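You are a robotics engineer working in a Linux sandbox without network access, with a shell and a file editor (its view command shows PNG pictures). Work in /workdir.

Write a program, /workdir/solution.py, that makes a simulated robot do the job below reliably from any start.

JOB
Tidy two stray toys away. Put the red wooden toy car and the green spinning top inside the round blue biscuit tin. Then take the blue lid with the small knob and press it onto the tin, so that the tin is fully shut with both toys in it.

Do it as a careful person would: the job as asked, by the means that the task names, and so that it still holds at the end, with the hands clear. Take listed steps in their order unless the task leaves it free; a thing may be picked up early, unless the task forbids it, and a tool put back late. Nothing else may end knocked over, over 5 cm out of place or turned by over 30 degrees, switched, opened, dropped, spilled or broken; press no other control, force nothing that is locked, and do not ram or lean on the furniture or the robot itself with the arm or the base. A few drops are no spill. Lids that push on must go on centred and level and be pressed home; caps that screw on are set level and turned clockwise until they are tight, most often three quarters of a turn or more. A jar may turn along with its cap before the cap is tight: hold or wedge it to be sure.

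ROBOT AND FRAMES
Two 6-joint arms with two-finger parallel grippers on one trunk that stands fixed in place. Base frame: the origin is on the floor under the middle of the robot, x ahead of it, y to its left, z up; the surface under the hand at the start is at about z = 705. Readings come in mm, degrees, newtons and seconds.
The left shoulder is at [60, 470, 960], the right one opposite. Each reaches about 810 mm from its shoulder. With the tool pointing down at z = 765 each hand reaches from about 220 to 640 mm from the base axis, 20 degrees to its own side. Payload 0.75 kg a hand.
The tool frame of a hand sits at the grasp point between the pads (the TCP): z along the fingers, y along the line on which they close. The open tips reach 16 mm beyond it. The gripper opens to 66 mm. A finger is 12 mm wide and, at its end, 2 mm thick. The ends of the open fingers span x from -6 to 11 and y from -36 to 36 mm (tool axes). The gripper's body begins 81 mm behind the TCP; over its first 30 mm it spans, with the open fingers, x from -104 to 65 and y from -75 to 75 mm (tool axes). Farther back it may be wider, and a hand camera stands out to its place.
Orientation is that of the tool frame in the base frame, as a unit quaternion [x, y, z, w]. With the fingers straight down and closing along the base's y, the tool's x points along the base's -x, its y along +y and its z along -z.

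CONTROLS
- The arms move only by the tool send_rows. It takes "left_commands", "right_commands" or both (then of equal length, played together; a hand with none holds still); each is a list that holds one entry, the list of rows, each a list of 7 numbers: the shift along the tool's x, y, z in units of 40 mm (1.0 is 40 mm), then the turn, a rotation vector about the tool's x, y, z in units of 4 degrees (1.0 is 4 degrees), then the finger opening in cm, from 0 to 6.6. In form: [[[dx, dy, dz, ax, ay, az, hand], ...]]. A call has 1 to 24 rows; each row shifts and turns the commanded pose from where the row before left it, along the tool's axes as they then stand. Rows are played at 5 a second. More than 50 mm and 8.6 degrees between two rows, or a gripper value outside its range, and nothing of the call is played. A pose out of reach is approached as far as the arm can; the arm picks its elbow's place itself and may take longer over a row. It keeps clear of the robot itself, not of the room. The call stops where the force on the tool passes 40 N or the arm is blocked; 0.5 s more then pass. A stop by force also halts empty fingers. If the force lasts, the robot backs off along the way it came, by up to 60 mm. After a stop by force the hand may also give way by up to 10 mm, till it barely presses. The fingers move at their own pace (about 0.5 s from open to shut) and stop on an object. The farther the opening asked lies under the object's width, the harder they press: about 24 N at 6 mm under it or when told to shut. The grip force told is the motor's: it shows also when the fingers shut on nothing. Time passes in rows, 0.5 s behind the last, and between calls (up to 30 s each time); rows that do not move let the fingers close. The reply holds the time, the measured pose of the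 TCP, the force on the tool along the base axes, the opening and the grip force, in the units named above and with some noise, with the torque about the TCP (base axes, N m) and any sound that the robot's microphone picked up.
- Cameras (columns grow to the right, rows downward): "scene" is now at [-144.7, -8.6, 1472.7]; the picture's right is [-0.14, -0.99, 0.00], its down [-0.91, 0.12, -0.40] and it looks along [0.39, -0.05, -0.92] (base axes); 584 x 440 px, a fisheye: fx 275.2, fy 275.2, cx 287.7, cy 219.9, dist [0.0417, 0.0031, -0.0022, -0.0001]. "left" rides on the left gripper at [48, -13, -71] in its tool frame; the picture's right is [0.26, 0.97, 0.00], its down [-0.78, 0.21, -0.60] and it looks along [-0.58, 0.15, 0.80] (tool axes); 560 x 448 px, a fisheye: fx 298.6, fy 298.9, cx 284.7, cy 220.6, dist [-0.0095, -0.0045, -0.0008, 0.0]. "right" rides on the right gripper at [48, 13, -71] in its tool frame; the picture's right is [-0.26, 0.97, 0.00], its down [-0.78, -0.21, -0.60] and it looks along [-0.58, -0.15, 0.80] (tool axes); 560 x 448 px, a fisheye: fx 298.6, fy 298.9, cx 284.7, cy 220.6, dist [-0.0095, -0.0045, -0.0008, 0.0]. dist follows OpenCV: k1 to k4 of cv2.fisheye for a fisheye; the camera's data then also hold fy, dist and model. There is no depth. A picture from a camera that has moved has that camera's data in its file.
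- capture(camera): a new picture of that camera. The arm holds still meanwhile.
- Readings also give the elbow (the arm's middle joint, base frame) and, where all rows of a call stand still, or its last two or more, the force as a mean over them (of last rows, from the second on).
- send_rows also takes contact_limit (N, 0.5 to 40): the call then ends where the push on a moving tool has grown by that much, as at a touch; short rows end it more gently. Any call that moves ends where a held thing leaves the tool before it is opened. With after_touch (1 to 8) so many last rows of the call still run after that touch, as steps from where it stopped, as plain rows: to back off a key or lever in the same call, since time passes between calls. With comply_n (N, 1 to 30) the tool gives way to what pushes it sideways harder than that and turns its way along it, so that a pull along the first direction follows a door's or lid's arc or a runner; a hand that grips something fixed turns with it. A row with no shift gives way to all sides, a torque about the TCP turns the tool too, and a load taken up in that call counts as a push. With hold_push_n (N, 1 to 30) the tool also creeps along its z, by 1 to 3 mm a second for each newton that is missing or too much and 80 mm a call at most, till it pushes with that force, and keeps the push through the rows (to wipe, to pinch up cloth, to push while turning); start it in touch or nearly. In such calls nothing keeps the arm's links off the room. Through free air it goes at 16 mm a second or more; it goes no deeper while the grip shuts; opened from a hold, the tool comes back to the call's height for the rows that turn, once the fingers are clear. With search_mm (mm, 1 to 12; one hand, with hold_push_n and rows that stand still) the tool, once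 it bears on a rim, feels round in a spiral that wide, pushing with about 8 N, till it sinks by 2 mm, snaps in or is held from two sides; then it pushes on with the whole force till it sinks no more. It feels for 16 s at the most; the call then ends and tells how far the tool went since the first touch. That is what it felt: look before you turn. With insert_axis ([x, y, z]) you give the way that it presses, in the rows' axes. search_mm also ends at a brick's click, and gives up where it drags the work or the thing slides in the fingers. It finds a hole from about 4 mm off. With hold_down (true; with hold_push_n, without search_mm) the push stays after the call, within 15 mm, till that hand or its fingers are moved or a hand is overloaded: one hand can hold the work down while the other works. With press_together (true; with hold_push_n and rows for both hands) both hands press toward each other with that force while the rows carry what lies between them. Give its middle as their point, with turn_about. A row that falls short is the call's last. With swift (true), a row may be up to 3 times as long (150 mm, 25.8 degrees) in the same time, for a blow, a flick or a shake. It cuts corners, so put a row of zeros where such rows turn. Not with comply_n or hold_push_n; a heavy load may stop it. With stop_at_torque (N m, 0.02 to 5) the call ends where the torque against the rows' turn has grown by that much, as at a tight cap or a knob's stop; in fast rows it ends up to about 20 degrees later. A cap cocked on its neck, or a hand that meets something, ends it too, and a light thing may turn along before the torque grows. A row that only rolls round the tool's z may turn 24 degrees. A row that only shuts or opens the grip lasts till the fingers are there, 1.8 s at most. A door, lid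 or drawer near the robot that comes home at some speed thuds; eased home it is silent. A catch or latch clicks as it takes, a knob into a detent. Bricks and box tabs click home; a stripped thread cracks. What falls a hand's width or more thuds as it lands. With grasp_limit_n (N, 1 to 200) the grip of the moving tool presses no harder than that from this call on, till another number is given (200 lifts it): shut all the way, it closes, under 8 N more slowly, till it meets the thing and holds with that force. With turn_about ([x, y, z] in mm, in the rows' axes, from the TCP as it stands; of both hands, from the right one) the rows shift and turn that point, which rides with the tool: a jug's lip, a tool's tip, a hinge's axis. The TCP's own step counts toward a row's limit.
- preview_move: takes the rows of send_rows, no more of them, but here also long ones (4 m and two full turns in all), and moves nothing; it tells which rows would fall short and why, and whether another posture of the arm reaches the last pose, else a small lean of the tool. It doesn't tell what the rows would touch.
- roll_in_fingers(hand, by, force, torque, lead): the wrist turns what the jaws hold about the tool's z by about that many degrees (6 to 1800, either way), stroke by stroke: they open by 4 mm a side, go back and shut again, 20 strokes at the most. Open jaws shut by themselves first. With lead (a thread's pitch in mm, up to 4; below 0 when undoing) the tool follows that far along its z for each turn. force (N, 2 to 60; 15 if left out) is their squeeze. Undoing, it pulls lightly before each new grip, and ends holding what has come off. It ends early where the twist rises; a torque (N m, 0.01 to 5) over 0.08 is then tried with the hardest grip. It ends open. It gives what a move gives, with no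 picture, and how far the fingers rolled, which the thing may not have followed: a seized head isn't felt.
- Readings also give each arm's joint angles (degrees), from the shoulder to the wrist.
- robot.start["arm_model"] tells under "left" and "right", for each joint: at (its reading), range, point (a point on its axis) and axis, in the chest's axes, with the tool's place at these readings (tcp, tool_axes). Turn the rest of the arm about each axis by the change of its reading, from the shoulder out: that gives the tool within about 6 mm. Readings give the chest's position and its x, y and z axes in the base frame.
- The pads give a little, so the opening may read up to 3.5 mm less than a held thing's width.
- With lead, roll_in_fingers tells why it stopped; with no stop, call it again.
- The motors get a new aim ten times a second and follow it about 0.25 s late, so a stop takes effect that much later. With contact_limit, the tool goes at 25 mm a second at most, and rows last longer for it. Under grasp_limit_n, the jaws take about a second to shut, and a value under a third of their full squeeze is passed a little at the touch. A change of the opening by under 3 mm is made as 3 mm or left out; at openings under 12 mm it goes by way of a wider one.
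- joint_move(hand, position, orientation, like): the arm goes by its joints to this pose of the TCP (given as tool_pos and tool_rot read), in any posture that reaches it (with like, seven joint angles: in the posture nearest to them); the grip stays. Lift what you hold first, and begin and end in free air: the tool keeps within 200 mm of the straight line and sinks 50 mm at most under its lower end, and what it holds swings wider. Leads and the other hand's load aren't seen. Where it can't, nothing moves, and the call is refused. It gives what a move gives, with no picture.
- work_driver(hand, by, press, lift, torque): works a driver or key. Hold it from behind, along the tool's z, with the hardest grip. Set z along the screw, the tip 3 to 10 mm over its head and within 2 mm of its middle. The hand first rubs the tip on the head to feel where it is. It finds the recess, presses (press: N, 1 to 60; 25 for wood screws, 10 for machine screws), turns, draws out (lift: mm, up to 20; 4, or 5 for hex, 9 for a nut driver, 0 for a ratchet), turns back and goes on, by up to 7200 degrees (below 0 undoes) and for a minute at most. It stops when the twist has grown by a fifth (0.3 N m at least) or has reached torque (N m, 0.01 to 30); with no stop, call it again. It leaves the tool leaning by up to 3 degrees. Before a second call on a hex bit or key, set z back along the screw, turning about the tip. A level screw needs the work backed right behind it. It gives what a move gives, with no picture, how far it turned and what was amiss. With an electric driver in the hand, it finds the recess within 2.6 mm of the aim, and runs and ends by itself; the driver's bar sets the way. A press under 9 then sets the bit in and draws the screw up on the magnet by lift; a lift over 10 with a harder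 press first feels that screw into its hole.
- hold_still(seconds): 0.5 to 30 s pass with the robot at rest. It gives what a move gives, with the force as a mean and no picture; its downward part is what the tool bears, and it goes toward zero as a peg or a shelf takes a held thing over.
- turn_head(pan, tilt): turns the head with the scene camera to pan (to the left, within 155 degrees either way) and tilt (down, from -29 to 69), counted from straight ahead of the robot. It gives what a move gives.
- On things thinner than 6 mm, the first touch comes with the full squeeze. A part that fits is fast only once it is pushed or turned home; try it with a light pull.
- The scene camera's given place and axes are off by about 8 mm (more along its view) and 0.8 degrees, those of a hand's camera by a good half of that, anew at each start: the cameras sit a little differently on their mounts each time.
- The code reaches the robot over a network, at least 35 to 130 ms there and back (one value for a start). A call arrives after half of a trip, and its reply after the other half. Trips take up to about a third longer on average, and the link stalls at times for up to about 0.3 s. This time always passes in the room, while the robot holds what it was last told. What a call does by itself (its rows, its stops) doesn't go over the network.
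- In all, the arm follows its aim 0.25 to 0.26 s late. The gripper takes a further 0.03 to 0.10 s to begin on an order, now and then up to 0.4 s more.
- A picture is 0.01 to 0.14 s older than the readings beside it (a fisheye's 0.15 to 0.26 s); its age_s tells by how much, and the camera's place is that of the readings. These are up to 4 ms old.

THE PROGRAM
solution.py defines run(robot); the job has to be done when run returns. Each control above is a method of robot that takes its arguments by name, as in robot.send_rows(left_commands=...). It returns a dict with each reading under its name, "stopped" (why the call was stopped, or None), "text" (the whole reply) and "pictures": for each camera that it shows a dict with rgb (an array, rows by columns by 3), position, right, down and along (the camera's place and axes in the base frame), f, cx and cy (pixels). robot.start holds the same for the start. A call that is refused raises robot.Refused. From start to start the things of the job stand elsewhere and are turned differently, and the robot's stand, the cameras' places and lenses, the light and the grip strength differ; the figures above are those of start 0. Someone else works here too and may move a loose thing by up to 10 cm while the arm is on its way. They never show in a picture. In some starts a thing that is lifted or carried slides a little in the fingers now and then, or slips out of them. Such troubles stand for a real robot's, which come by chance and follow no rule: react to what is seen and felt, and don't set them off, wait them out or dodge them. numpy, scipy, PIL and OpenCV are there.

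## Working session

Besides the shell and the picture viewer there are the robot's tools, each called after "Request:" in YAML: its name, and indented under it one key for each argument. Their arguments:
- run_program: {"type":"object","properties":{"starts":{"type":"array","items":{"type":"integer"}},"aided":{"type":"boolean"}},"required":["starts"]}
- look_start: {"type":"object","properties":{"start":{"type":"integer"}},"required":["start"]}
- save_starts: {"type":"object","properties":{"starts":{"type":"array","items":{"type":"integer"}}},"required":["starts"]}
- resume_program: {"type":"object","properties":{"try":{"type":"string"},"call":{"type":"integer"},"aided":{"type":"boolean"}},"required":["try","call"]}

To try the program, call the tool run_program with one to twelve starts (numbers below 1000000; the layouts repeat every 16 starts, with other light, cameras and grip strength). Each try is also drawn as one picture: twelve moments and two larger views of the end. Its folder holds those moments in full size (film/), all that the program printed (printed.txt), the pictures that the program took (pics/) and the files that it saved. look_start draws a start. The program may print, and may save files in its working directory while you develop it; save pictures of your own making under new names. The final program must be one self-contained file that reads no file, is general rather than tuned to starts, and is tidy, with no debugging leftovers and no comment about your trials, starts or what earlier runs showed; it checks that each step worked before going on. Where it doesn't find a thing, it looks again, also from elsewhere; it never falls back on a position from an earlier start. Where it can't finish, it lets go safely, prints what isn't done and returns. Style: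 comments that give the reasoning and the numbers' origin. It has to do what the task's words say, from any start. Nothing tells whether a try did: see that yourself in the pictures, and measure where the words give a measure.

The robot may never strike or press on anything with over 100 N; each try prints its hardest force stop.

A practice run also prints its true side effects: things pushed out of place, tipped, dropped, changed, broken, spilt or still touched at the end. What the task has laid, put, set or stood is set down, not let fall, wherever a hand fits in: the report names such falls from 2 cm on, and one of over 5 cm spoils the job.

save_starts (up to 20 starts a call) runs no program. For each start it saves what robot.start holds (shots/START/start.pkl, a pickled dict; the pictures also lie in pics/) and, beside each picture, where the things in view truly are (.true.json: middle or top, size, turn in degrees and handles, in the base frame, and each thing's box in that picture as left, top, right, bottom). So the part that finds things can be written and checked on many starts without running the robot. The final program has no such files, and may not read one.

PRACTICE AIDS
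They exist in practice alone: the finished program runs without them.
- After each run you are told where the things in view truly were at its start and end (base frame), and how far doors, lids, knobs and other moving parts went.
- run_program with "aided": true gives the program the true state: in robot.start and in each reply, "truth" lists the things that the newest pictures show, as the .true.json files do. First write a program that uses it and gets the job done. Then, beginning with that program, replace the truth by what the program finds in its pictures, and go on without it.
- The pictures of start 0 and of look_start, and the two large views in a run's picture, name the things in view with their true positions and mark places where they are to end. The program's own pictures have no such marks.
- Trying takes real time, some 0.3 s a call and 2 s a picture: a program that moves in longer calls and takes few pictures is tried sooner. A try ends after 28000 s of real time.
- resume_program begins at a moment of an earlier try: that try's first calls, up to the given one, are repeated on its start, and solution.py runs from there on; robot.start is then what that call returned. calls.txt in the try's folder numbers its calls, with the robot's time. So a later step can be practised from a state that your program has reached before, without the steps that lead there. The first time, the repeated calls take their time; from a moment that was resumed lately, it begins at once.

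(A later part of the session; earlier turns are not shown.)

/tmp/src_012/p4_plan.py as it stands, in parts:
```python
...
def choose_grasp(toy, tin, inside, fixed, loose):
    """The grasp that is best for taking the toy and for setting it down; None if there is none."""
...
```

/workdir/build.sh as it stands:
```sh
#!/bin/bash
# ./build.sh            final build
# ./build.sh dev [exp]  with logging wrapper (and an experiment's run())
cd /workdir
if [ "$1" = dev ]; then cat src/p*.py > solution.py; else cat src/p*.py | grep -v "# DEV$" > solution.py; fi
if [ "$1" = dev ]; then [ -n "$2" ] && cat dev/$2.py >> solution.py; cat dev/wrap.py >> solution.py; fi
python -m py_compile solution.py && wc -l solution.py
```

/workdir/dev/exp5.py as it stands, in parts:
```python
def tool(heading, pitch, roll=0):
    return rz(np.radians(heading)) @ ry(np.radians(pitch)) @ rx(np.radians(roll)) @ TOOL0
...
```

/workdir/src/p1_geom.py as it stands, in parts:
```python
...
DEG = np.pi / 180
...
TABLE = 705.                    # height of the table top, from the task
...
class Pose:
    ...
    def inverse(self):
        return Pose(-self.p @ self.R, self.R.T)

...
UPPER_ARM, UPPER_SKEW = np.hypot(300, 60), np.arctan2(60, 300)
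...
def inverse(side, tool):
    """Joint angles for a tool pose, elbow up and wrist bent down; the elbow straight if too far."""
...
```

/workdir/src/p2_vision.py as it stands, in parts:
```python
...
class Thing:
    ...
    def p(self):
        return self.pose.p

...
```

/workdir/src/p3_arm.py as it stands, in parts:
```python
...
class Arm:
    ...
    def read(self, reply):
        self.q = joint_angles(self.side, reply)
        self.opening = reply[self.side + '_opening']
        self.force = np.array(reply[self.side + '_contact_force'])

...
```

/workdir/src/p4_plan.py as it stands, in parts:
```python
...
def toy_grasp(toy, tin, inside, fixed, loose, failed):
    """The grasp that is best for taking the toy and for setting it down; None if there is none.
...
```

```bash
cd /workdir; cat src/p4_plan.py
```

```text
# ---------------------------------------------------------------- choosing where to take and put

TIN_FLOOR = TABLE + 2
# Boxes round the hand behind its fingers (tool axes): rail, camera, bracket and wrist.
HAND = np.array([[(-32, -75, -115), (28, 75, -75)], [(25, -28, -85), (65, 28, -58)],
                 [(-106, -25, -130), (-30, 25, -81)], [(-35, -35, -240), (35, 35, -100)]], float)
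HAND_CORNERS = np.array([corner for box in HAND for corner in product(*box.T)])
PAD_MIDDLE = 2.5        # the pads' middle line lies this far along the tool's x
RUN_UP = 45.            # the last look at a thing is taken this far before the grasp
SHUT = 72.              # the height of the lid's skirt over the table when it lies on the tin's rim
KNOB_GRIP = 33.5        # the TCP's height over the skirt: the fingertips end 4 mm over the lid
PLAY = 8.               # the fingers open by this much to let go: there is little room in the tin


def hand_room(tools, opening, points):
    """For each of a stack of tool poses, the least distance between the hand and some points."""
    X = np.float32((points - tools.p[:, None]) @ tools.R).transpose(2, 0, 1)
    x, y, z = X[0], abs(X[1]) - opening / 2, X[2]
    low, high, thick = (np.interp(z, FINGER[:, 0], FINGER[:, k]) for k in (1, 2, 3))
    parts = [(X, box[0], box[1]) for box in HAND]
    parts.append(((x, y, z), (low, 0, FINGER[0, 0]), (high, thick, FINGER[-1, 0])))
    squares = [sum((v - np.clip(v, a, b)) ** 2 for v, a, b in zip(*part)) for part in parts]
    return np.sqrt(np.min(squares, axis=(0, 2), initial=1e4))


def floor_room(tools, opening, floor):
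    """The hand's heights over a floor. A tip's light touch does no harm, so tips count 6 mm more."""
    tips = np.array([(x, sign * (opening / 2 + FINGER[-1, 3]), FINGER[-1, 0])
                     for x in FINGER[-1, 1:3] for sign in (1, -1)])
    up = tools.R[:, 2]
    return tools.p[:, 2] - floor + np.minimum((up @ tips.T).min(1) + 6, (up @ HAND_CORNERS.T).min(1))


def crowding(room, wanted=11.):
    """The cost of having little room. Aims and models together are good to about 4 mm."""
    return .3 * np.maximum(0, wanted - room) ** 2 + 100 * (room < 3)


def lean_of(R):
    return np.arccos(np.clip(-R[..., 2, 2], -1, 1))


def cheapest(tools, costs, more, margin=0.):
    """Add the slow part of the cost, more(tools), to the poses that may come within margin of the best."""
    total, order = np.full(len(costs), np.inf), np.argsort(costs)
    for first in range(0, len(order), 200):
        some = order[first:first + 200]
        if costs[some[0]] > min(total.min() + margin, 100):
            break
        total[some] = costs[some] + more(Pose(tools.p[some], tools.R[some]))
    return total


def clutter(views, middle, known):
    """Points on the other toys round a spot: where no view shows anything but strong colour."""
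    steps = np.arange(-120, 121, 4.)
    X = np.array([(middle[0] + x, middle[1] + y, TABLE + 10) for x in steps for y in steps])
    taken, free = np.zeros((2, len(X)), bool)
    for view in views:
        uv, seen = view.pixels(X), view.visible(X - 8 * UP, known) & view.visible(X, known)
        red, blue = view.sample(view.hues['red'], uv), view.sample(view.hues['blue'], uv)
        coloured = (abs(red) > .25) | (blue > .7) | (blue < -.5)
        taken, free = taken | (seen & coloured), free | (seen & ~coloured)
    solid = cv2.morphologyEx(np.uint8(taken & ~free).reshape(len(steps), -1), cv2.MORPH_OPEN,
                             np.ones((3, 3), np.uint8))
    return X[solid.ravel() > 0][::2] + 10 * UP


class Grasp:
    """A way to take a thing: the arm, the tool's pose in the thing's frame and the width held."""

    def __init__(self, side, tool, width, cost):
        self.side, self.tool, self.width, self.cost = side, tool, width, cost


def pinches(toy):
    """Where the toy can be pinched: middle, directions, width and costs (toy's frame)."""
    if toy.shape is CAR:        # between its wheels: by its flanks or, on its side, by roof and floor
        if abs(toy.pose.R[2, 1]) < .7:
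            return [((-3, 0, 36), np.array([[0., 1, 0]]), 2 * CAR_HALF_WIDTH, np.zeros(1))]
        return [((-5, 0, 34), np.array([[0., 0, 1]]), 50.5, np.zeros(1))]
    # The top is taken across its band, as squarely as the arm can.
    level = bearing(toy.pose.R.T @ np.cross(toy.pose.R[:, 2], UP))
    round_it, skew = np.array(list(product(range(-36, 37, 6), range(-18, 19, 6)))).T
    lines = Rotation.from_euler('ZY', np.c_[level + round_it * DEG, skew * DEG]).as_matrix()[..., 0]
    return [((0, 0, 0), lines, 2 * TOP_RADIUS, .04 * skew ** 2)]


def grasps(toy, side, fixed, loose):
    """The ways for one arm to take a toy; fixed and loose are points on things to keep clear of."""
    fixed = fixed[np.linalg.norm(fixed - toy.p, axis=1) < 190]
    wheels = toy.skin[abs(toy.shape.skin[:, 1]) == WHEEL_OUTSIDE]
    found = []
    for middle, lines, width, costs in pinches(toy):
        k, sign, swing, shallow = np.array(list(product(
            range(len(lines)), (1, -1), range(-56, 57, 4), (0, 4, 8, 11)))).T
        y = lines[k] @ toy.pose.R.T * sign[:, None]
        z = Rotation.from_rotvec(y * swing[:, None] * DEG).apply(unit(y * y[:, 2:] - UP))
        R = np.stack([np.cross(y, z), y, z], -1)
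        tools = Pose(toy.pose.to_world(middle) - PAD_MIDDLE * R[..., 0] - shallow[:, None] * z, R)
        cost = (costs[k] + 6 * lean_of(R) + 6 * abs(y[:, 2]) + .05 * shallow ** 2
                + crowding(floor_room(tools, OPEN, TABLE) - 1, 10)
                + np.maximum(strain(side, tools), strain(side, Pose(tools.p - RUN_UP * z, R))))

        def more(some):
            room = np.minimum(hand_room(some, OPEN, fixed),
                              hand_room(Pose(some.p - RUN_UP * some.R[..., 2], some.R), OPEN, fixed))
            return (crowding(room) + crowding(hand_room(some, width, wheels) + 3, 8)
                    + crowding(hand_room(some, OPEN, loose) + 3, 10))
        cost = cheapest(tools, cost, more, 8)
        found += [Grasp(side, toy.pose.inverse() @ Pose(tools.p[i], R[i]), width, cost[i])
                  for i in np.flatnonzero(cost < min(cost.min() + 12, 100))]
    return found


def setting_down(side, shape, held, width, tin, inside, like=None):
    """The best pose of the tool for letting a toy go in the tin, and its cost.

    held is the toy's pose in the hand, and inside are the things that lie in the tin already.
    With like, an earlier choice, the tool is turned as it is there and stays close to it.
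    """
    off, lean, roll = np.array([o for o in product((-40, -20, 0, 20, 40), range(0, 37, 5),
                                                   range(-165, 166, 15)) if o[1] or not o[0]]).T * DEG
    azimuth = bearing(tin.p - shoulder(side))
    R = Rotation.from_euler('ZYX', np.c_[azimuth + off, np.pi / 2 - lean, roll]).as_matrix() @ TOOL_AXES
    R = like.R[None] if like else R
    up = R[:, 2] @ held.R       # in the toy's axes
    askew = np.arccos(np.clip(np.max([up @ rest.R[2] for rest in shape.rests], axis=0), -1, 1))
    if shape is TOP:            # it may lie with any part of its rim down
        askew = np.min([abs(np.arcsin(up[:, 2]) - np.arcsin(rest.R[2, 2])) for rest in shape.rests], axis=0)
    keep = askew < (18 if shape is CAR else 45) * DEG
    if not keep.any():
        return None, np.inf
    R, cost = R[keep], 6 * lean_of(R[keep]) + (25 if shape is CAR else 6) * askew[keep]
    skin = (shape.skin - shape.middle) @ (R @ held.R).transpose(0, 2, 1)

    # Spots for the toy's middle. The car goes to one side, so that the top has room on the other.
    if shape is CAR and not inside:
        along, beside = unit((R @ held.R)[:, None, :2, 0]), np.array([[0, 1], [-1, 0]])
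        r, ahead = np.array(list(product((-34, -28, -22, 22, 28, 34), (-8, 0, 8)))).T[..., None]
        spots, cost = r * along @ beside + ahead * along, cost[:, None] + .3 * (34 - abs(r.T))
    else:
        spots = np.vstack([circle(r, 0, 14)[:, :2] for r in (20, 32, 44, 56)])
        spots, cost = np.broadcast_to(spots, (len(R), *spots.shape)), cost[:, None]
    outline = spots[:, :, None] + skin[:, None, ::2, :2]
    cost = cost + crowding(TIN_RADIUS - 2 - np.linalg.norm(outline, axis=-1).max(-1))
    others = np.vstack([np.zeros((0, 3)), *(thing.skin for thing in inside)])
    if inside:
        plan = np.ones((320, 320), np.uint8)        # the tin from above, a mm a pixel
        for thing in inside:
            cv2.fillConvexPoly(plan, cv2.convexHull(np.int32((thing.skin - tin.p)[:, 1::-1] + 160)), 0)
        free = cv2.distanceTransform(plan, cv2.DIST_L2, 5)
        cost = cost + crowding(free[tuple(np.int32(outline + 160).T)].min(0).T, 9)

    # The toy is let go a little over the floor only where the hand lacks room.
    turn, spot, gap = np.array([(*index, gap) for index in np.argwhere(cost < 40) for gap in (0, 6, 12)],
                               int).reshape(-1, 3).T
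    if not len(turn):
        return None, np.inf
    middle = np.c_[tin.p[:2] + spots[turn, spot], TIN_FLOOR + gap - skin[..., 2].min(1)[turn]]
    tools = Pose(middle - R[turn] @ held.to_world(shape.middle), R[turn])
    cost = (cost[turn, spot] + .8 * gap + crowding(floor_room(tools, width + PLAY, TIN_FLOOR), 8)
            + np.maximum(strain(side, tools), strain(side, Pose(tools.p + 100 * UP, tools.R))))
    if like:
        cost += .3 * flat_distance(tools.p, like.p) + 100 * (flat_distance(tools.p, like.p) > 20)
    fixed = np.vstack([tin.skin[tin.skin[:, 2] > TABLE + 60], others[others[:, 2] > TABLE + 28][::2]])
    cost = cheapest(tools, cost, lambda some: crowding(np.minimum(
        *(hand_room(Pose(some.p + up * UP, some.R), width + PLAY, fixed) for up in (0, 35)))))
    best = cost.argmin()
    return Pose(tools.p[best], tools.R[best]), cost[best]


def toy_grasp(toy, tin, inside, fixed, loose, failed):
    """The grasp that is best for taking the toy and for setting it down; None if there is none.

    Grasps like those that have failed count as worse, so that a second try is another one.
    """
    found = [grasp for side in MIRROR for grasp in grasps(toy, side, fixed, loose)]
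    for grasp, other in product(found, failed):
        grasp.cost += 4 * (grasp.side == other.side and grasp.tool.angle_to(other.tool) < 20 * DEG)
    best, least, tried = None, 100., {side: [] for side in MIRROR}
    for grasp in sorted(found, key=lambda g: g.cost):
        like = tried[grasp.side]
        if grasp.cost < least - 3 and len(like) < 6 and all(grasp.tool.angle_to(t) > 9 * DEG for t in like):
            like.append(grasp.tool)
            cost = grasp.cost + setting_down(grasp.side, toy.shape, grasp.tool.inverse(), grasp.width,
                                             tin, inside)[1]
            if cost < least:
                best, least = grasp, cost
    return best


def lid_grasp(lid, tin):
    """The grasp on the knob with which one arm best reaches the lid and the tin; None if none does."""
    found = []
    for side, lean in product(MIRROR, np.arange(0, 41, 5) * DEG):
        # A lean lowers a corner of the fingertips by 4 mm a radian.
        tool = Pose((KNOB_GRIP + 4 * lean) * UP, tool_axes(bearing(lid.p - shoulder(side)), lean))
        tool = Pose(lid.p, rot_exp(turn_between(UP, lid.pose.R[:, 2]))) @ tool
        held = tool.inverse() @ lid.pose
        poses = (tool, *(lid_over(side, held, tin, height) for height in (SHUT, SHUT + 50)))
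        cost = 12 * lean + max(strain(side, pose) for pose in poses)
        found.append(Grasp(side, held.inverse(), KNOB_WIDTH, cost))
    return min((grasp for grasp in found if grasp.cost < 100), key=lambda g: g.cost, default=None)


def lid_over(side, held, tin, height):
    """The tool's pose that holds the lid level over the tin, its skirt at this height."""
    R = tool_axes(bearing(tin.p - shoulder(side)))
    R = rot_exp(turn_between(R @ held.R[:, 2], UP)) @ R
    return Pose((*tin.p[:2], TABLE + height) - R @ held.p, R)
```

```bash
cd /workdir; cat src/p5_job.py
```

```text
# ---------------------------------------------------------------- the job

NAMES = {TIN: 'the tin', LID: 'the lid', CAR: 'the red car', TOP: 'the green top'}
OTHER = {'left': 'right', 'right': 'left'}
# Views for the calibration: the thing aimed at, distance, lean and roll (degrees). They differ
# widely in the wrist's angles, so that each joint's offset shows.
SURVEY = {'right': [(TIN, 280, 25, 45), (TIN, 300, 0, 0), (LID, 280, 0, 75), (LID, 300, 25, 0),
                    (LID, 280, 0, -75), (TIN, 280, 15, -50)],
          'left': [(TIN, 280, 20, 60), (TIN, 330, 8, 0), (TIN, 280, 30, 10), (TIN, 280, 20, -70),
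                   (TIN, 250, 8, -30)]}
# Views aimed at these spots cover all of the table that the arms can reach.
SWEEP = [np.array([x, y, TABLE]) for x in (340., 520.) for y in (-440, -220, 0, 220, 440)]


class Unfinished(Exception):
    """The job can't be taken further."""


class Load:
    """A thing in a hand: its pose there, the width held and the tool's pose where it was taken."""

    def __init__(self, arm, thing, width):
        self.arm, self.shape, self.width, self.home = arm, thing.shape, width, arm.pose
        self.held = arm.pose.inverse() @ thing.pose

    @property
    def thing(self):
        return Thing(self.shape, self.arm.pose @ self.held)

    def measure(self, views):
        """Look how the thing now sits in the fingers; gives the most that a part of it has slid."""
        if self.arm.opening < self.width / 3:
            raise Setback(f'{NAMES[self.shape]} has slipped out')
        before = self.thing
        now = find_held(views, before, self.arm.pose)
        dbg('held', now.p - before.p, rot_log(now.pose.R @ before.pose.R.T) / DEG, round(now.score, 2), self.arm.opening)  # DEV
        if now.score < .3:
            raise Setback(f'{NAMES[self.shape]} sits badly in the fingers')
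        self.held = self.arm.pose.inverse() @ now.pose
        return np.linalg.norm(now.skin - before.skin, axis=1).max()


class Job:
    def __init__(self, robot):
        self.link = Link(robot)
        self.arms = {side: Arm(self.link, side) for side in MIRROR}
        self.out = set(MIRROR)  # the sides whose arms aren't parked
        self.slack = ROUGH      # until the arms are calibrated
        self.known = {}         # each thing where it was last seen or let go
        self.packed = set()     # the toys that were seen in the tin
        self.views = []         # the views of the thing that was last located
        self.load = None
        self.failed = {shape: [] for shape in NAMES}    # the grasps that have come to nothing

    # ---- keeping the arms out of each other's way

    def park(self, *sides):
        """A free hand waits with its camera on the tin, a loaded one upright."""
        for side in sorted(self.out.intersection(sides)):
            arm, tin = self.arms[side], self.known.get(TIN)
            arm.rise()
            arm.swing(arm.waiting(tin.middle if tin and arm.grip else None))
            arm.anchor()
            self.out.remove(side)

    def use(self, side):
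        self.park(OTHER[side])
        self.out.add(side)
        return self.arms[side]

    # ---- finding things

    def besides(self, shape):
        return [thing for thing in self.known.values() if thing.shape is not shape]

    @property
    def inside(self):
        return [self.known[toy] for toy in (CAR, TOP) if toy in self.packed]

    def overview(self):
        self.park(*MIRROR)
        return View(self.link.picture('scene'))

    def look_at(self, spot, distance, roll=0.):
        """A steep view of a spot from the nearer free hand; None if it can't get there."""
        arm = self.use(OTHER[self.load.arm.side] if self.load else 'left' if spot[1] > 0 else 'right')
        pose = arm.viewpoint(spot, distance, 0, roll * DEG)
        if pose is None:
            return None
        arm.rise()
        arm.swing(arm.cruising(pose))
        return arm.look()

    def follow(self, view, thing):
        """The thing as this view shows it: where it was or, if it has been moved, near by."""
        others = self.besides(thing.shape)
        again = fit([view], thing, self.slack, others=others)
        if again.score > .75:
            return again
        return find(view, thing.shape, near=thing.p, slack=self.slack, others=others)

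    def searching(self, shape):
        """Where to look for a thing (spot, distance, roll), the likeliest place first."""
        last = self.known.get(shape)
        if last:
            yield last.middle, 250, 0
        last = find(self.overview(), shape, slack=ROUGH, others=self.besides(shape)) or last
        if last:
            yield from ((last.middle, 300, roll) for roll in (0, 70, -70))
        for spot in sorted(SWEEP, key=lambda spot: flat_distance(spot, last.p if last else (400, 0, 0))):
            yield spot, 330, 0

    def locate(self, shape):
        """Find a thing anew, and measure it in a close view."""
        for spot, distance, roll in self.searching(shape):
            view = self.look_at(spot, distance, roll)
            thing = view and find(view, shape, slack=self.slack, others=self.besides(shape))
            self.views = [view]
            if thing and (distance > 250 or flat_distance(thing.middle, spot) > 40):
                self.views.append(self.look_at(thing.middle, 250, roll) or view)
                thing = self.follow(self.views[1], thing)
            dbg('locate', NAMES[shape], spot, thing and (thing.middle, round(thing.score, 2)), te(thing))  # DEV
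            if thing:
                self.known[shape] = thing
                return thing
        raise Unfinished(f'{NAMES[shape]} was not found')

    def watch_tin(self, view):
        """The tin as the free hand sees it while the other one is over it; None if it has gone."""
        tin = self.known[TIN]
        seen = fit([view], tin, others=[self.load.thing, *self.besides(TIN)])
        dbg('watch', seen.p - tin.p, round(seen.score, 2), te(seen))  # DEV
        return seen if seen.score > .4 and flat_distance(seen.p, tin.p) < 8 else None

    def look_into_tin(self):
        """Locate the tin and see which toys lie in it."""
        tin = self.locate(TIN)
        self.packed = set()
        for shape in (CAR, TOP):
            spot = patch_in_tin(self.views[-1], shape, tin)
            if spot is None:
                continue
            self.packed.add(shape)
            toy = find_toy(self.views[-1], shape, TIN_FLOOR, tin.p, TIN_RADIUS, others=self.besides(shape))
            dbg('in tin', NAMES[shape], spot - tin.p, toy and (toy.middle - tin.p, round(toy.score, 2)))  # DEV
            if toy is None:     # it leans on something: only its place is known
                toy = self.known.get(shape) or Thing(shape, shape.rests[0])
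                toy = Thing(shape, toy.pose.moved(spot - toy.middle))
            self.known[shape] = toy

    def survey(self):
        """Find the tin and the lid, and calibrate both arms on them."""
        self.link.call('turn_head', pan=0, tilt=55)
        view = self.overview()
        for shape in NAMES:
            thing = find(view, shape, slack=ROUGH, others=self.besides(shape))
            dbg('scene', NAMES[shape], thing and (thing.middle, round(thing.score, 2)), te(thing))  # DEV
            if thing:
                self.known[shape] = thing
            elif shape in (TIN, LID):
                self.locate(shape)
        sightings = []
        for side in MIRROR:
            arm = self.use(side)
            for aim, distance, lean, roll in SURVEY[side]:
                pose = arm.viewpoint(self.known[aim].p + 40 * UP, distance, lean * DEG, roll * DEG)
                if pose is None:
                    continue
                arm.swing(pose)
                view, others = arm.look(), []
                for shape in (TIN, LID):
                    thing = find_round(view, shape, near=self.known[shape].p, slack=ROUGH, others=others)
                    if thing and thing.score > .7:
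                        sightings.append((view, thing))
                    others = [thing or self.known[TIN]]
        self.known[TIN], self.known[LID] = calibrate(self.arms, sightings)
        dbg('survey', len(sightings), te(self.known[TIN]), te(self.known[LID]))  # DEV
        self.slack = RESTING

    # ---- taking and letting go

    def approach(self, shape, plan):
        """Bring a hand before a thing, and measure that once more; plan(thing) gives the grasp."""
        for _ in range(3):
            thing = self.known[shape]
            grasp = plan(thing)
            if grasp is None:
                raise Unfinished(f'no hand can take {NAMES[shape]} to the tin')
            arm, before = self.use(grasp.side), thing.pose @ grasp.tool @ Pose((0, 0, -RUN_UP))
            arm.rise()
            arm.swing(arm.cruising(before))
            arm.line(before)
            again = self.follow(arm.look(), thing)
            dbg('last look', round(grasp.cost), again and (again.p - thing.p, round(again.pose.angle_to(thing.pose) / DEG), round(again.score, 2)))  # DEV
            self.known[shape] = again or thing
            if not again or flat_distance(again.p, thing.p) > 25:
                self.failed[shape] += [] if again else [grasp]
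                raise Setback(f'{NAMES[shape]} is not where it was')
            if flat_distance(again.p, thing.p) < 6 and again.pose.angle_to(thing.pose) < 10 * DEG:
                break
        return grasp

    def take(self, shape, plan):
        """Take a thing and lift it."""
        grasp = self.approach(shape, plan)
        self.failed[shape].append(grasp)        # until it has been set down
        arm, tool = self.arms[grasp.side], self.known[shape].pose @ grasp.tool
        for short in (30, 10):
            arm.line(tool @ Pose((0, 0, -short)), 6)
            arm.settle(tool @ Pose((0, 0, -short)), 2, 3)
        arm.line(tool, 3)
        arm.settle(tool, 3.5, 1)
        arm.set_grip(0)
        dbg('gripped', arm.side, arm.opening, arm.pose.p - tool.p, 'lean', round(lean_of(tool.R) / DEG), 'bend', round((arm.q[2] - UPPER_SKEW) / DEG))  # DEV
        if abs(arm.opening - grasp.width) > 7:
            raise Setback(f'the fingers missed {NAMES[shape]}')
        self.load = Load(arm, self.known.pop(shape), grasp.width)
        arm.line(arm.pose.moved(20 * UP), 7, free=False)
        arm.rise()
        self.load.measure([arm.look()])
        return self.load

    def let_go(self, arm):
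        """Open the fingers a little and lift the hand clear."""
        if self.load and self.load.arm is arm:
            self.known[self.load.shape], self.load = self.load.thing, None
        arm.set_grip(min(OPEN, arm.opening + PLAY + 1))
        arm.line(arm.pose.moved(20 * UP), 7, free=False)
        arm.rise()
        arm.grip = OPEN

    def recover(self):
        """After a setback: put back what is still held, and lift the hands clear."""
        load = self.load
        if load:
            load.arm.set_grip(0)
            if load.arm.opening < load.width / 3:       # it has fallen: the search begins below the hand
                fallen = load.thing
                self.known[load.shape] = Thing(load.shape, Pose((*fallen.middle[:2], TABLE)))
                self.load = None
            else:
                arm = self.use(load.arm.side)
                arm.rise()
                arm.swing(arm.cruising(load.home), 25)
                arm.line(load.home.moved(30 * UP))
                arm.lower(load.home)
                self.let_go(arm)
        for arm in self.arms.values():
            if arm.pose.p[2] < CRUISE - 10:
                self.let_go(arm)
            arm.grip = OPEN

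    # ---- the toys

    def put_in(self, shape):
        """Take a toy and set it down in the tin."""
        toy, tin = self.locate(shape), self.known[TIN]
        if flat_distance(toy.middle, tin.p) < TIN_RADIUS:
            self.packed.add(shape)
            return
        fixed = np.vstack([thing.skin for thing in self.besides(shape)])
        loose = clutter(self.views, toy.p, list(self.known.values()))
        load = self.take(shape, lambda thing: toy_grasp(thing, tin, self.inside, fixed, loose,
                                                        self.failed[shape]))
        if not any(self.set_down(load) for _ in range(3)):
            raise Setback(f'{NAMES[shape]} could not be lowered into the tin')

    def set_down(self, load):
        """Lower a toy into the tin and let go; False if it has to be brought over the tin anew."""
        arm, tin = self.use(load.arm.side), self.known[TIN]
        tool, cost = setting_down(arm.side, load.shape, load.held, load.width, tin, self.inside)
        dbg('place', round(min(cost, 999)), tool and (round(lean_of(tool.R) / DEG), (tool @ load.held).p - tin.p, 'bend', round((inverse(arm.side, tool)[2] - UPPER_SKEW) / DEG)))  # DEV
        if cost > 100:
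            raise Setback(f'there is no way to set {NAMES[load.shape]} down as it is held')
        arm.rise()
        arm.swing(arm.cruising(tool), 25)
        for height in (105, 45):        # just over the rim, and half way down
            arm.line(tool.moved(height * UP), 12)
            arm.settle(tool.moved(height * UP), 3, 2)
            if not self.watch_tin(self.arms[OTHER[arm.side]].look()):
                arm.rise()
                self.look_into_tin()
                return False
            if load.measure([arm.look()]) > 4:
                tool, cost = setting_down(arm.side, load.shape, load.held, load.width, tin, self.inside, tool)
                dbg('slid', round(min(cost, 999)))  # DEV
                if cost > 60:
                    return False
        arm.line(tool.moved(15 * UP), 8)
        arm.lower(tool.moved(-UP))
        dbg('down', arm.pose.p - tool.p, arm.force)  # DEV
        self.let_go(arm)
        return True

    # ---- the lid

    def put_lid_on(self):
        """Take the lid, seat it and press it home; True if it then is seen and heard to be shut."""
        self.locate(LID)
        load = self.take(LID, lambda lid: lid_grasp(lid, self.known[TIN]))
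        arm, watcher = load.arm, self.arms[OTHER[load.arm.side]]
        if not any(self.hover(load, watcher) for _ in range(3)):
            raise Setback('the tin would not stay still')
        self.seat(load, watcher)

        # The open fingers press on either side of the knob, so that they can't pull the lid off
        # again. Each step adds about 4 N; the last stays short of the robot's stop at 40 N.
        self.known[LID], self.load = load.thing, None
        arm.set_grip(2 * KNOB_WIDTH)
        for _ in range(20):
            dbg('press', (arm.pose @ load.held).p - self.known[TIN].p, arm.force, self.link.latched)  # DEV
            if np.linalg.norm(arm.force) > (20 if self.link.latched else 31):
                break
            arm.send([arm.aim.moved(-2 * UP)] * 2)
        arm.line(arm.pose.moved(20 * UP), 7, free=False)
        arm.rise()
        lid = fit([arm.look(), watcher.look()], Thing(LID, Pose(self.known[TIN].p + SHUT * UP)), LOOSE)
        dbg('end', lid.p - self.known[TIN].p, lid.pose.R[:2, 2] / DEG, round(lid.score, 2), self.link.latched, tl())  # DEV
        level = lean_of(-lid.pose.R) < 2.5 * DEG and lid.p[2] < TABLE + SHUT + 4
        return self.link.latched and level and lid.score > .4

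    def hover(self, load, watcher):
        """Hold the lid level, 4 mm over the middle of the tin; False if the tin has been moved."""
        arm, tin = self.use(load.arm.side), self.known[TIN]
        if strain(arm.side, lid_over(arm.side, load.held, tin, SHUT)) >= 100:
            raise Setback('the tin is out of reach')
        arm.swing(arm.cruising(lid_over(arm.side, load.held, tin, SHUT)), 25)
        self.out.add(watcher.side)
        watcher.swing(watcher.viewpoint(tin.middle, 350, 28 * DEG) or watcher.waiting(tin.middle))
        for gap in (35, 14):
            tool = lid_over(arm.side, load.held, tin, TIN_HEIGHT + gap)
            arm.line(tool, 8)
            arm.settle(tool, 2, 3)
            views = [arm.look(), watcher.look()]
            load.measure(views)
            seen = self.watch_tin(views[1])
            if not seen:
                self.locate(TIN)
                return False
        # The watcher's own error drops out of the offset between the lid and the tin that it sees.
        offset = fit(views[1:], load.thing, np.array([6, 6, .5, .3, .3, .3])).p - seen.p
        middle = load.thing.p - offset
        dbg('offset', offset, 'kin', load.thing.p - tin.p, tl())  # DEV
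        for height in (10, 7, 4, 4):
            arm.nudge(load.held.p, (*middle[:2], TABLE + TIN_HEIGHT + height))
        watcher.look(); dbg('hover', load.thing.p - middle, tl())  # DEV
        return True

    def seat(self, load, watcher):
        """Lower the lid until it lies on the rim.

        It goes on only within 2 mm of the middle. Otherwise it cocks: one side drops outside the
        tin and the other rides on the rim, 7 mm or more too high. Eased off and drawn toward its
        high side, it is centred by the side that has dropped.
        """
        arm = load.arm
        for _ in range(6):
            arm.nudge(load.held.p, (*load.thing.p[:2], TABLE + SHUT - 2), free=False)
            load.measure([arm.look(), watcher.look()])
            lid = load.thing
            dbg('low', lid.p - self.known[TIN].p, lid.pose.R[:2, 2] / DEG, arm.force, tl())  # DEV
            if self.link.latched or lid.p[2] < TABLE + SHUT + 4:
                return
            arm.nudge(load.held.p, lid.p + 3 * UP, free=False)
            aside = lid.p + 3 * UP - 3.5 * heading(bearing(lid.pose.R[:, 2]))
            for _ in range(2):
                arm.nudge(load.held.p, aside, 1, free=False)
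        raise Setback('the lid would not go on')

    # ---- the whole

    def advance(self):
        """Do the first step that isn't done; True once the tin is shut."""
        if self.slack is ROUGH:
            self.survey()
        if len(self.packed) < 2:
            self.look_into_tin()
        for shape in (CAR, TOP):
            if shape not in self.packed:
                self.put_in(shape)
                return False
        return self.put_lid_on()

    def work(self):
        """Three rounds do the job if nothing goes wrong; the others are for setbacks."""
        for _ in range(20):
            try:
                self.recover()
                if self.advance():
                    return
            except Setback as setback:
                print(f'Trying again: {setback}.')
        raise Unfinished('too many setbacks')

    def withdraw(self):
        for _ in range(3):
            try:
                self.recover()
                self.park(*MIRROR)
                return
            except Setback:
                continue


def run(robot):
    job = Job(robot)
    try:
        job.work()
    except (Unfinished, robot.Refused) as reason:
        undone = [f'{NAMES[toy]} is not in the tin' for toy in (CAR, TOP) if toy not in job.packed]
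        print(f'Not done: {", ".join(undone + ["the tin is not shut"])} ({reason}).')
    job.withdraw()
```

```bash
cd /workdir; cat dev/wrap.py dev/t_plan.py dev/ed.py dev/dv.py dev/tools.py
```

```text
# ================= DEV ONLY: logging wrapper
import pickle as _pickle, traceback as _tb, time as _time
np.set_printoptions(suppress=True, linewidth=170, precision=1)
LOG = []
STATE = dict(truth={}, calls=0, clock=0)
class _Robot:
    def __init__(s, r): s._r = r; s.start = r.start; s.Refused = r.Refused; s._note(r.start)
    def _note(s, r):
        for t in r.get('truth') or []:
            if not (t['name'] == 'toy car' and t['centre'][1] < -450): STATE['truth'][t['name']] = t
        STATE['clock'] = r.get('clock', STATE['clock'])
    def __getattr__(s, name):
        f = getattr(s._r, name)
        def call(**kw):
            r = f(**kw); STATE['calls'] += 1; s._note(r); STATE['last'] = r
            if name == 'capture' and kw['camera'] == 'scene':
                LOG.append(dict(kind='pic', cam='scene', side=None, pic=r['pictures']['scene'], truth=r.get('truth'), call=STATE['calls']))
            if name != 'capture':
                LOG.append(dict(kind='call', name=name, kw=kw, r={k: v for k, v in r.items() if k != 'pictures'}, call=STATE['calls']))
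            if r.get('stopped') or r.get('heard'): print(f'[{STATE["calls"]}] !!', r.get('stopped') or '', r.get('heard') or '')
            return r
        return call
_look = Arm.look
def _logged_look(self):
    v = _look(self); r = STATE['last']
    LOG.append(dict(kind='pic', cam=self.side, side=self.side, pic=r['pictures'][self.side], q=self.q, opening=self.opening,
                    errors=self.errors.copy(), truth=r.get('truth'), call=STATE['calls']))
    return v
Arm.look = _logged_look
def dbg(*a): print(f'[{STATE["calls"]}]', ' '.join(' '.join(map(str, a)).replace('array', '').replace('np.float64', '').replace('[ ', '[').replace(' ]', ']').split()))
def tl(*a):
    T = STATE['truth']
    if not T: return ''
    a, b = T['lid'], T['biscuit tin']; return f"TRUE {np.subtract(a['centre'], b['centre'])} tilt {a['tilt']}"
def te(thing):
    T = STATE['truth']
    if not T or not thing: return ''
    t = T.get({id(CAR): 'toy car', id(TOP): 'spinning top', id(LID): 'lid', id(TIN): 'biscuit tin'}[id(thing.shape)])
    return t and f"err {(thing.middle - t['centre'])[:2]}"
def true_thing(shape):
    t = STATE['truth'][{id(CAR): 'toy car', id(TOP): 'spinning top', id(LID): 'lid', id(TIN): 'biscuit tin'}[id(shape)]]
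    return Thing(shape, Pose([*t['centre'][:2], TABLE], rot_z(t['yaw'] * DEG)) @ shape.rests[0])
_run = run
def run(robot):
    import io, contextlib
    out = io.StringIO()
    try:
        with contextlib.redirect_stdout(out):
            try: _run(_Robot(robot))
            except Exception: print(_tb.format_exc())
    finally:
        _pickle.dump(LOG, open('log.pkl', 'wb')); open('dbg.txt', 'w').write(out.getvalue())
        print('\n'.join(l[:110] for l in out.getvalue().split('\n') if not l.startswith('[') or '!!' in l or '] end' in l))
from dv import *
import time
one=lambda p:Pose(p.p[None],p.R[None])
def show(toy,tin,inside,fixed):
    t0=time.time(); g=choose_grasp(toy,tin,inside,fixed,np.zeros((0,3)))
    if g is None: return f'NONE {[len(grasps(toy,k,fixed,np.zeros((0,3)))) for k in MIRROR]}',None
    tool=toy.pose@g.tool; p,c=setting_down(g.side,toy.shape,g.tool.inverse(),g.width,tin,inside); put=Thing(toy.shape,p@g.tool.inverse())
    fx=np.vstack([tin.skin]+[i.skin for i in inside])
    return f'{g.side[0]} c{g.cost:.0f} ln{lean_of(tool.R)/DEG:.0f} rm{hand_room(one(tool),OPEN,fixed)[0]:.0f} z{tool.p[2]-TABLE:.0f} > c{c:.0f} ln{lean_of(p.R)/DEG:.0f} rm{hand_room(one(p),g.width+PLAY,fx)[0]:.0f} off{flat_distance(put.p,tin.p):.0f} gap{put.skin[:,2].min()-TIN_FLOOR:.0f} {time.time()-t0:.0f}s',put
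if __name__=='__main__':
  for s in map(int,sys.argv[1:]):
    V,T=startviews(s); tin,lid,car,top=(truething(T,n) for n in ('biscuit tin','lid','toy car','spinning top'))
    a,put=show(car,tin,[],np.vstack([tin.skin,lid.skin,top.skin]))
    b,_=show(top,tin,[put] if put else [],np.vstack([tin.skin,lid.skin]))
    print(s,int(flat_distance(tin.p,shoulder('left'))),a,'| top',*(int(flat_distance(top.p,shoulder(k))) for k in MIRROR),'y',int(tr(T,'spinning top')['yaw']),'w',int(flat_distance(top.p,tin.p)-98),b,flush=True)
def sub(path, old, new):
    path='/workdir/src/'+{1:'p1_geom.py',2:'p2_vision.py',3:'p3_arm.py',4:'p4_plan.py',5:'p5_job.py'}.get(path,path)
    s=open(path).read(); assert s.count(old)==1, (path, s.count(old), old); open(path,'w').write(s.replace(old,new))
def between(path, start, end, new):
    path='/workdir/src/'+{1:'p1_geom.py',2:'p2_vision.py',3:'p3_arm.py',4:'p4_plan.py',5:'p5_job.py'}.get(path,path)
    s=open(path).read(); assert s.count(start)==1, (path, s.count(start), start); a=s.index(start); b=s.index(end,a) if end else len(s); open(path,'w').write(s[:a]+new+s[b:])
# dev helpers on top of the real source
import sys; sys.path.insert(0,'/workdir/dev')
from tools import *
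for _f in sorted(glob.glob('/workdir/src/p*.py')): exec(compile(open(_f).read(),_f,'exec'))
def dbg(*a): print(*a)
def te(t): return ''
def tl(*a): return ''
def mkview(e):
    if e['cam']=='scene': return View(e['pic'])
    v=View(e['pic'],e['side'],e['q'],e['opening']); v.correct(e.get('errors',np.zeros(12))); v.rgb=e['pic']['rgb']; return v
def startviews(s):
    d=pickle.load(open(f'/workdir/shots/{s}/start.pkl','rb')); V={'scene':View(d['pictures']['scene'])}
    for side in MIRROR:
        V[side]=View(d['pictures'][side],side,joint_angles(side,d),d[side+'_opening'])
    for k in V: V[k].rgb=d['pictures'][k]['rgb']
    T=[t for c in V for t in json.load(open(f'/workdir/shots/{s}/pics/000_{c}.true.json'))['things']]
    return V,T
def tr(T,name): return [t for t in T if t['name']==name and not (name=='toy car' and t['centre'][1]<-450)][0]
def truething(T,name):
    t=tr(T,name); sh={'toy car':CAR,'spinning top':TOP,'lid':LID,'biscuit tin':TIN}[name]
    return Thing(sh,Pose([*t['centre'][:2],TABLE],rot_z(t['yaw']*DEG))@sh.rests[0])
def draw(view,rgb,things,crop=None,scale=1,others=(),reach=2):
    im=cv2.resize(rgb,None,fx=scale,fy=scale,interpolation=cv2.INTER_CUBIC) if scale!=1 else rgb.copy()
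    for t in things:
        e=t.shape.outline(t.pose.to_local(view.camera.p)); X=t.pose.to_world(e[:,:3])
        if t is not view.fingers: X=X[view.visible(X+.7*unit(e[:,12:]@t.pose.R.T),[t,*others])]
        for u in (view.pixels(X)+.5)*scale-.5: cv2.circle(im,(int(round(u[0])),int(round(u[1]))),1 if scale>1 else 0,(255,0,255),-1)
        for u in (find_edges(view,t,reach,others)[1]+.5)*scale-.5: cv2.circle(im,(int(round(u[0])),int(round(u[1]))),1 if scale>1 else 0,(0,255,255),-1)
    if crop is not None:
        c=((view.pixels(crop[0])+.5)*scale).astype(int); h=int(crop[1]*scale); im=np.pad(im,((h,h),(h,h),(0,0))); c=np.clip(c,0,[im.shape[1]-2*h,im.shape[0]-2*h]); im=im[c[1]:c[1]+2*h,c[0]:c[0]+2*h]
    return im

np.set_printoptions(suppress=True,linewidth=170,precision=1)
def calviews(runs=('007_start9','007_start12','003_start2','003_start8','005_start10')):
    """(name, view, errors, truth list) for calibrated runs"""
    Z=pickle.load(open('/workdir/dev/Z.pkl','rb'))
    for run in runs:
        P=pics(run); T=[t for e in P for t in e['truth']]
        for k,e in enumerate(P):
            if not e['side'] or e['cam']=='scene': continue
            z=Z[run,e['side']] if (run,e['side']) in Z else pickle.load(open(f'/workdir/dev/cal_{run}.pkl','rb'))[e['side']]
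            v=mkview(e); v.correct(z); yield f'{run[9:]}{e["side"][0]}{k}',v,z,T
import sys, pickle, json, glob, os
import numpy as np, cv2
from PIL import Image
def sheet(ims, cols, out, scale=1.0, labels=None):
    ims=[np.ascontiguousarray(i) if scale==1 else cv2.resize(i,None,fx=scale,fy=scale,interpolation=cv2.INTER_AREA if scale<1 else cv2.INTER_CUBIC) for i in ims]
    h=max(i.shape[0] for i in ims); w=max(i.shape[1] for i in ims); rows=(len(ims)+cols-1)//cols
    W=np.zeros((rows*h,cols*w,3),np.uint8)
    for k,i in enumerate(ims):
        i=i.copy()
        if labels: cv2.putText(i,str(labels[k]),(4,14),0,.45,(255,255,0),1,cv2.LINE_AA)
        W[(k//cols)*h:(k//cols)*h+i.shape[0],(k%cols)*w:(k%cols)*w+i.shape[1]]=i
    Image.fromarray(W).save('/workdir/view/'+out)
def load(run): return pickle.load(open(f'/workdir/runs/{run}/log.pkl','rb'))
def pics(run): return [e for e in load(run) if e['kind']=='pic']
```

```bash
cd /workdir; python - <<'E'
s=open('dev/t_plan.py').read()
s=s.replace("choose_grasp(toy,tin,inside,fixed,np.zeros((0,3)))","toy_grasp(toy,tin,inside,fixed,np.zeros((0,3)),[])")
s=s.replace("z{tool.p[2]-TABLE:.0f} >","z{tool.p[2]-TABLE:.0f} b{(inverse(g.side,tool)[2]-UPPER_SKEW)/DEG:.0f} >").replace("gap{put","b{(inverse(g.side,p)[2]-UPPER_SKEW)/DEG:.0f} gap{put")
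open('dev/t_plan.py','w').write(s)
E
cd dev; (python t_plan.py 0 1 2 3 4 5 6 7 > /tmp/pa.txt 2>&1 &) ; python t_plan.py 8 9 10 11 12 13 14 15 > /tmp/pb.txt 2>&1; sleep 5; cat /tmp/pa.txt /tmp/pb.txt
```

```text
0 649 l c1 ln12 rm100 z35 b85 > c14 ln20 rm9 off34 b34 gap-0 1s | top 591 656 y -75 w 97 r c2 ln10 rm11 z27 b44 > c8 ln0 rm8 off39 b104 gap6 16s
1 612 l c1 ln12 rm25 z37 b65 > c5 ln15 rm11 off30 b42 gap-0 1s | top 577 691 y 167 w 55 r c1 ln4 rm14 z22 b40 > c13 ln0 rm5 off39 b88 gap0 9s
2 609 l c0 ln0 rm60 z36 b76 > c6 ln5 rm10 off26 b40 gap-0 1s | top 654 661 y 141 w 71 l c10 ln30 rm11 z28 b38 > c11 ln25 rm11 off61 b33 gap6 5s
3 657 l c1 ln12 rm100 z35 b83 > c17 ln25 rm8 off35 b36 gap0 1s | top 649 666 y 119 w 125 r c11 ln21 rm19 z30 b36 > c1 ln5 rm10 off39 b85 gap0 6s
4 666 l c1 ln12 rm86 z35 b67 > c20 ln25 rm8 off35 b31 gap0 1s | top 685 725 y 92 w 121 r c26 ln32 rm7 z31 b33 > c2 ln0 rm13 off41 b62 gap0 1s
8 573 l c0 ln0 rm52 z36 b101 > c2 ln0 rm12 off28 b51 gap0 1s | top 687 634 y -98 w 51 l c7 ln40 rm9 z24 b41 > c4 ln20 rm11 off52 b48 gap0 2s
9 574 l c0 ln0 rm50 z36 b97 > c2 ln0 rm12 off28 b49 gap0 0s | top 720 643 y 174 w 92 l c6 ln25 rm13 z27 b44 > c6 ln10 rm11 off38 b39 gap0 2s
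10 568 l c0 ln0 rm100 z36 b110 > c2 ln0 rm12 off28 b50 gap0 0s | top 732 633 y 95 w 147 l c4 ln32 rm89 z21 b41 > c5 ln10 rm11 off38 b42 gap0 5s
11 621 l c1 ln12 rm100 z35 b71 > c7 ln15 rm10 off30 b39 gap0 1s | top 611 656 y -42 w 107 r c5 ln10 rm17 z26 b37 > c3 ln10 rm9 off39 b89 gap0 4s
12 597 l c0 ln0 rm85 z36 b97 > c3 ln0 rm11 off28 b40 gap0 0s | top 688 628 y 41 w 125 l c8 ln16 rm27 z30 b38 > c5 ln25 rm10 off47 b45 gap-0 5s
13 612 l c1 ln12 rm61 z37 b82 > c5 ln15 rm11 off30 b42 gap-0 1s | top 652 648 y 3 w 100 l c9 ln25 rm13 z31 b40 > c6 ln20 rm12 off39 b34 gap0 5s
14 612 l c1 ln12 rm35 z37 b90 > c5 ln15 rm11 off30 b42 gap-0 1s | top 664 648 y 2 w 110 l c7 ln29 rm20 z27 b41 > c7 ln30 rm10 off56 b43 gap0 4s
15 601 l c0 ln0 rm51 z36 b94 > c4 ln0 rm11 off28 b38 gap0 0s | top 602 689 y -158 w 76 r c7 ln17 rm11 z30 b41 > c6 ln0 rm9 off39 b83 gap6 6s
```

```bash
cd /workdir; sleep 10; cat /tmp/pa.txt | tail -3; ./build.sh dev
```

```text
5 640 l c1 ln12 rm100 z35 b95 > c11 ln20 rm9 off34 b39 gap-0 1s | top 649 693 y 1 w 120 r c6 ln28 rm25 z27 b36 > c3 ln0 rm11 off35 b91 gap0 1s
6 657 r c6 ln0 rm10 z36 b28 > c2 ln0 rm11 off29 b91 gap0 1s | top 587 704 y -74 w 79 r c2 ln16 rm11 z22 b41 > c4 ln10 rm10 off38 b91 gap-0 2s
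7 604 l c0 ln0 rm99 z36 b97 > c5 ln0 rm11 off28 b36 gap0 0s | top 640 604 y -98 w 85 l c3 ln13 rm30 z26 b42 > c7 ln25 rm10 off46 b45 gap0 4s
1610 solution.py
```

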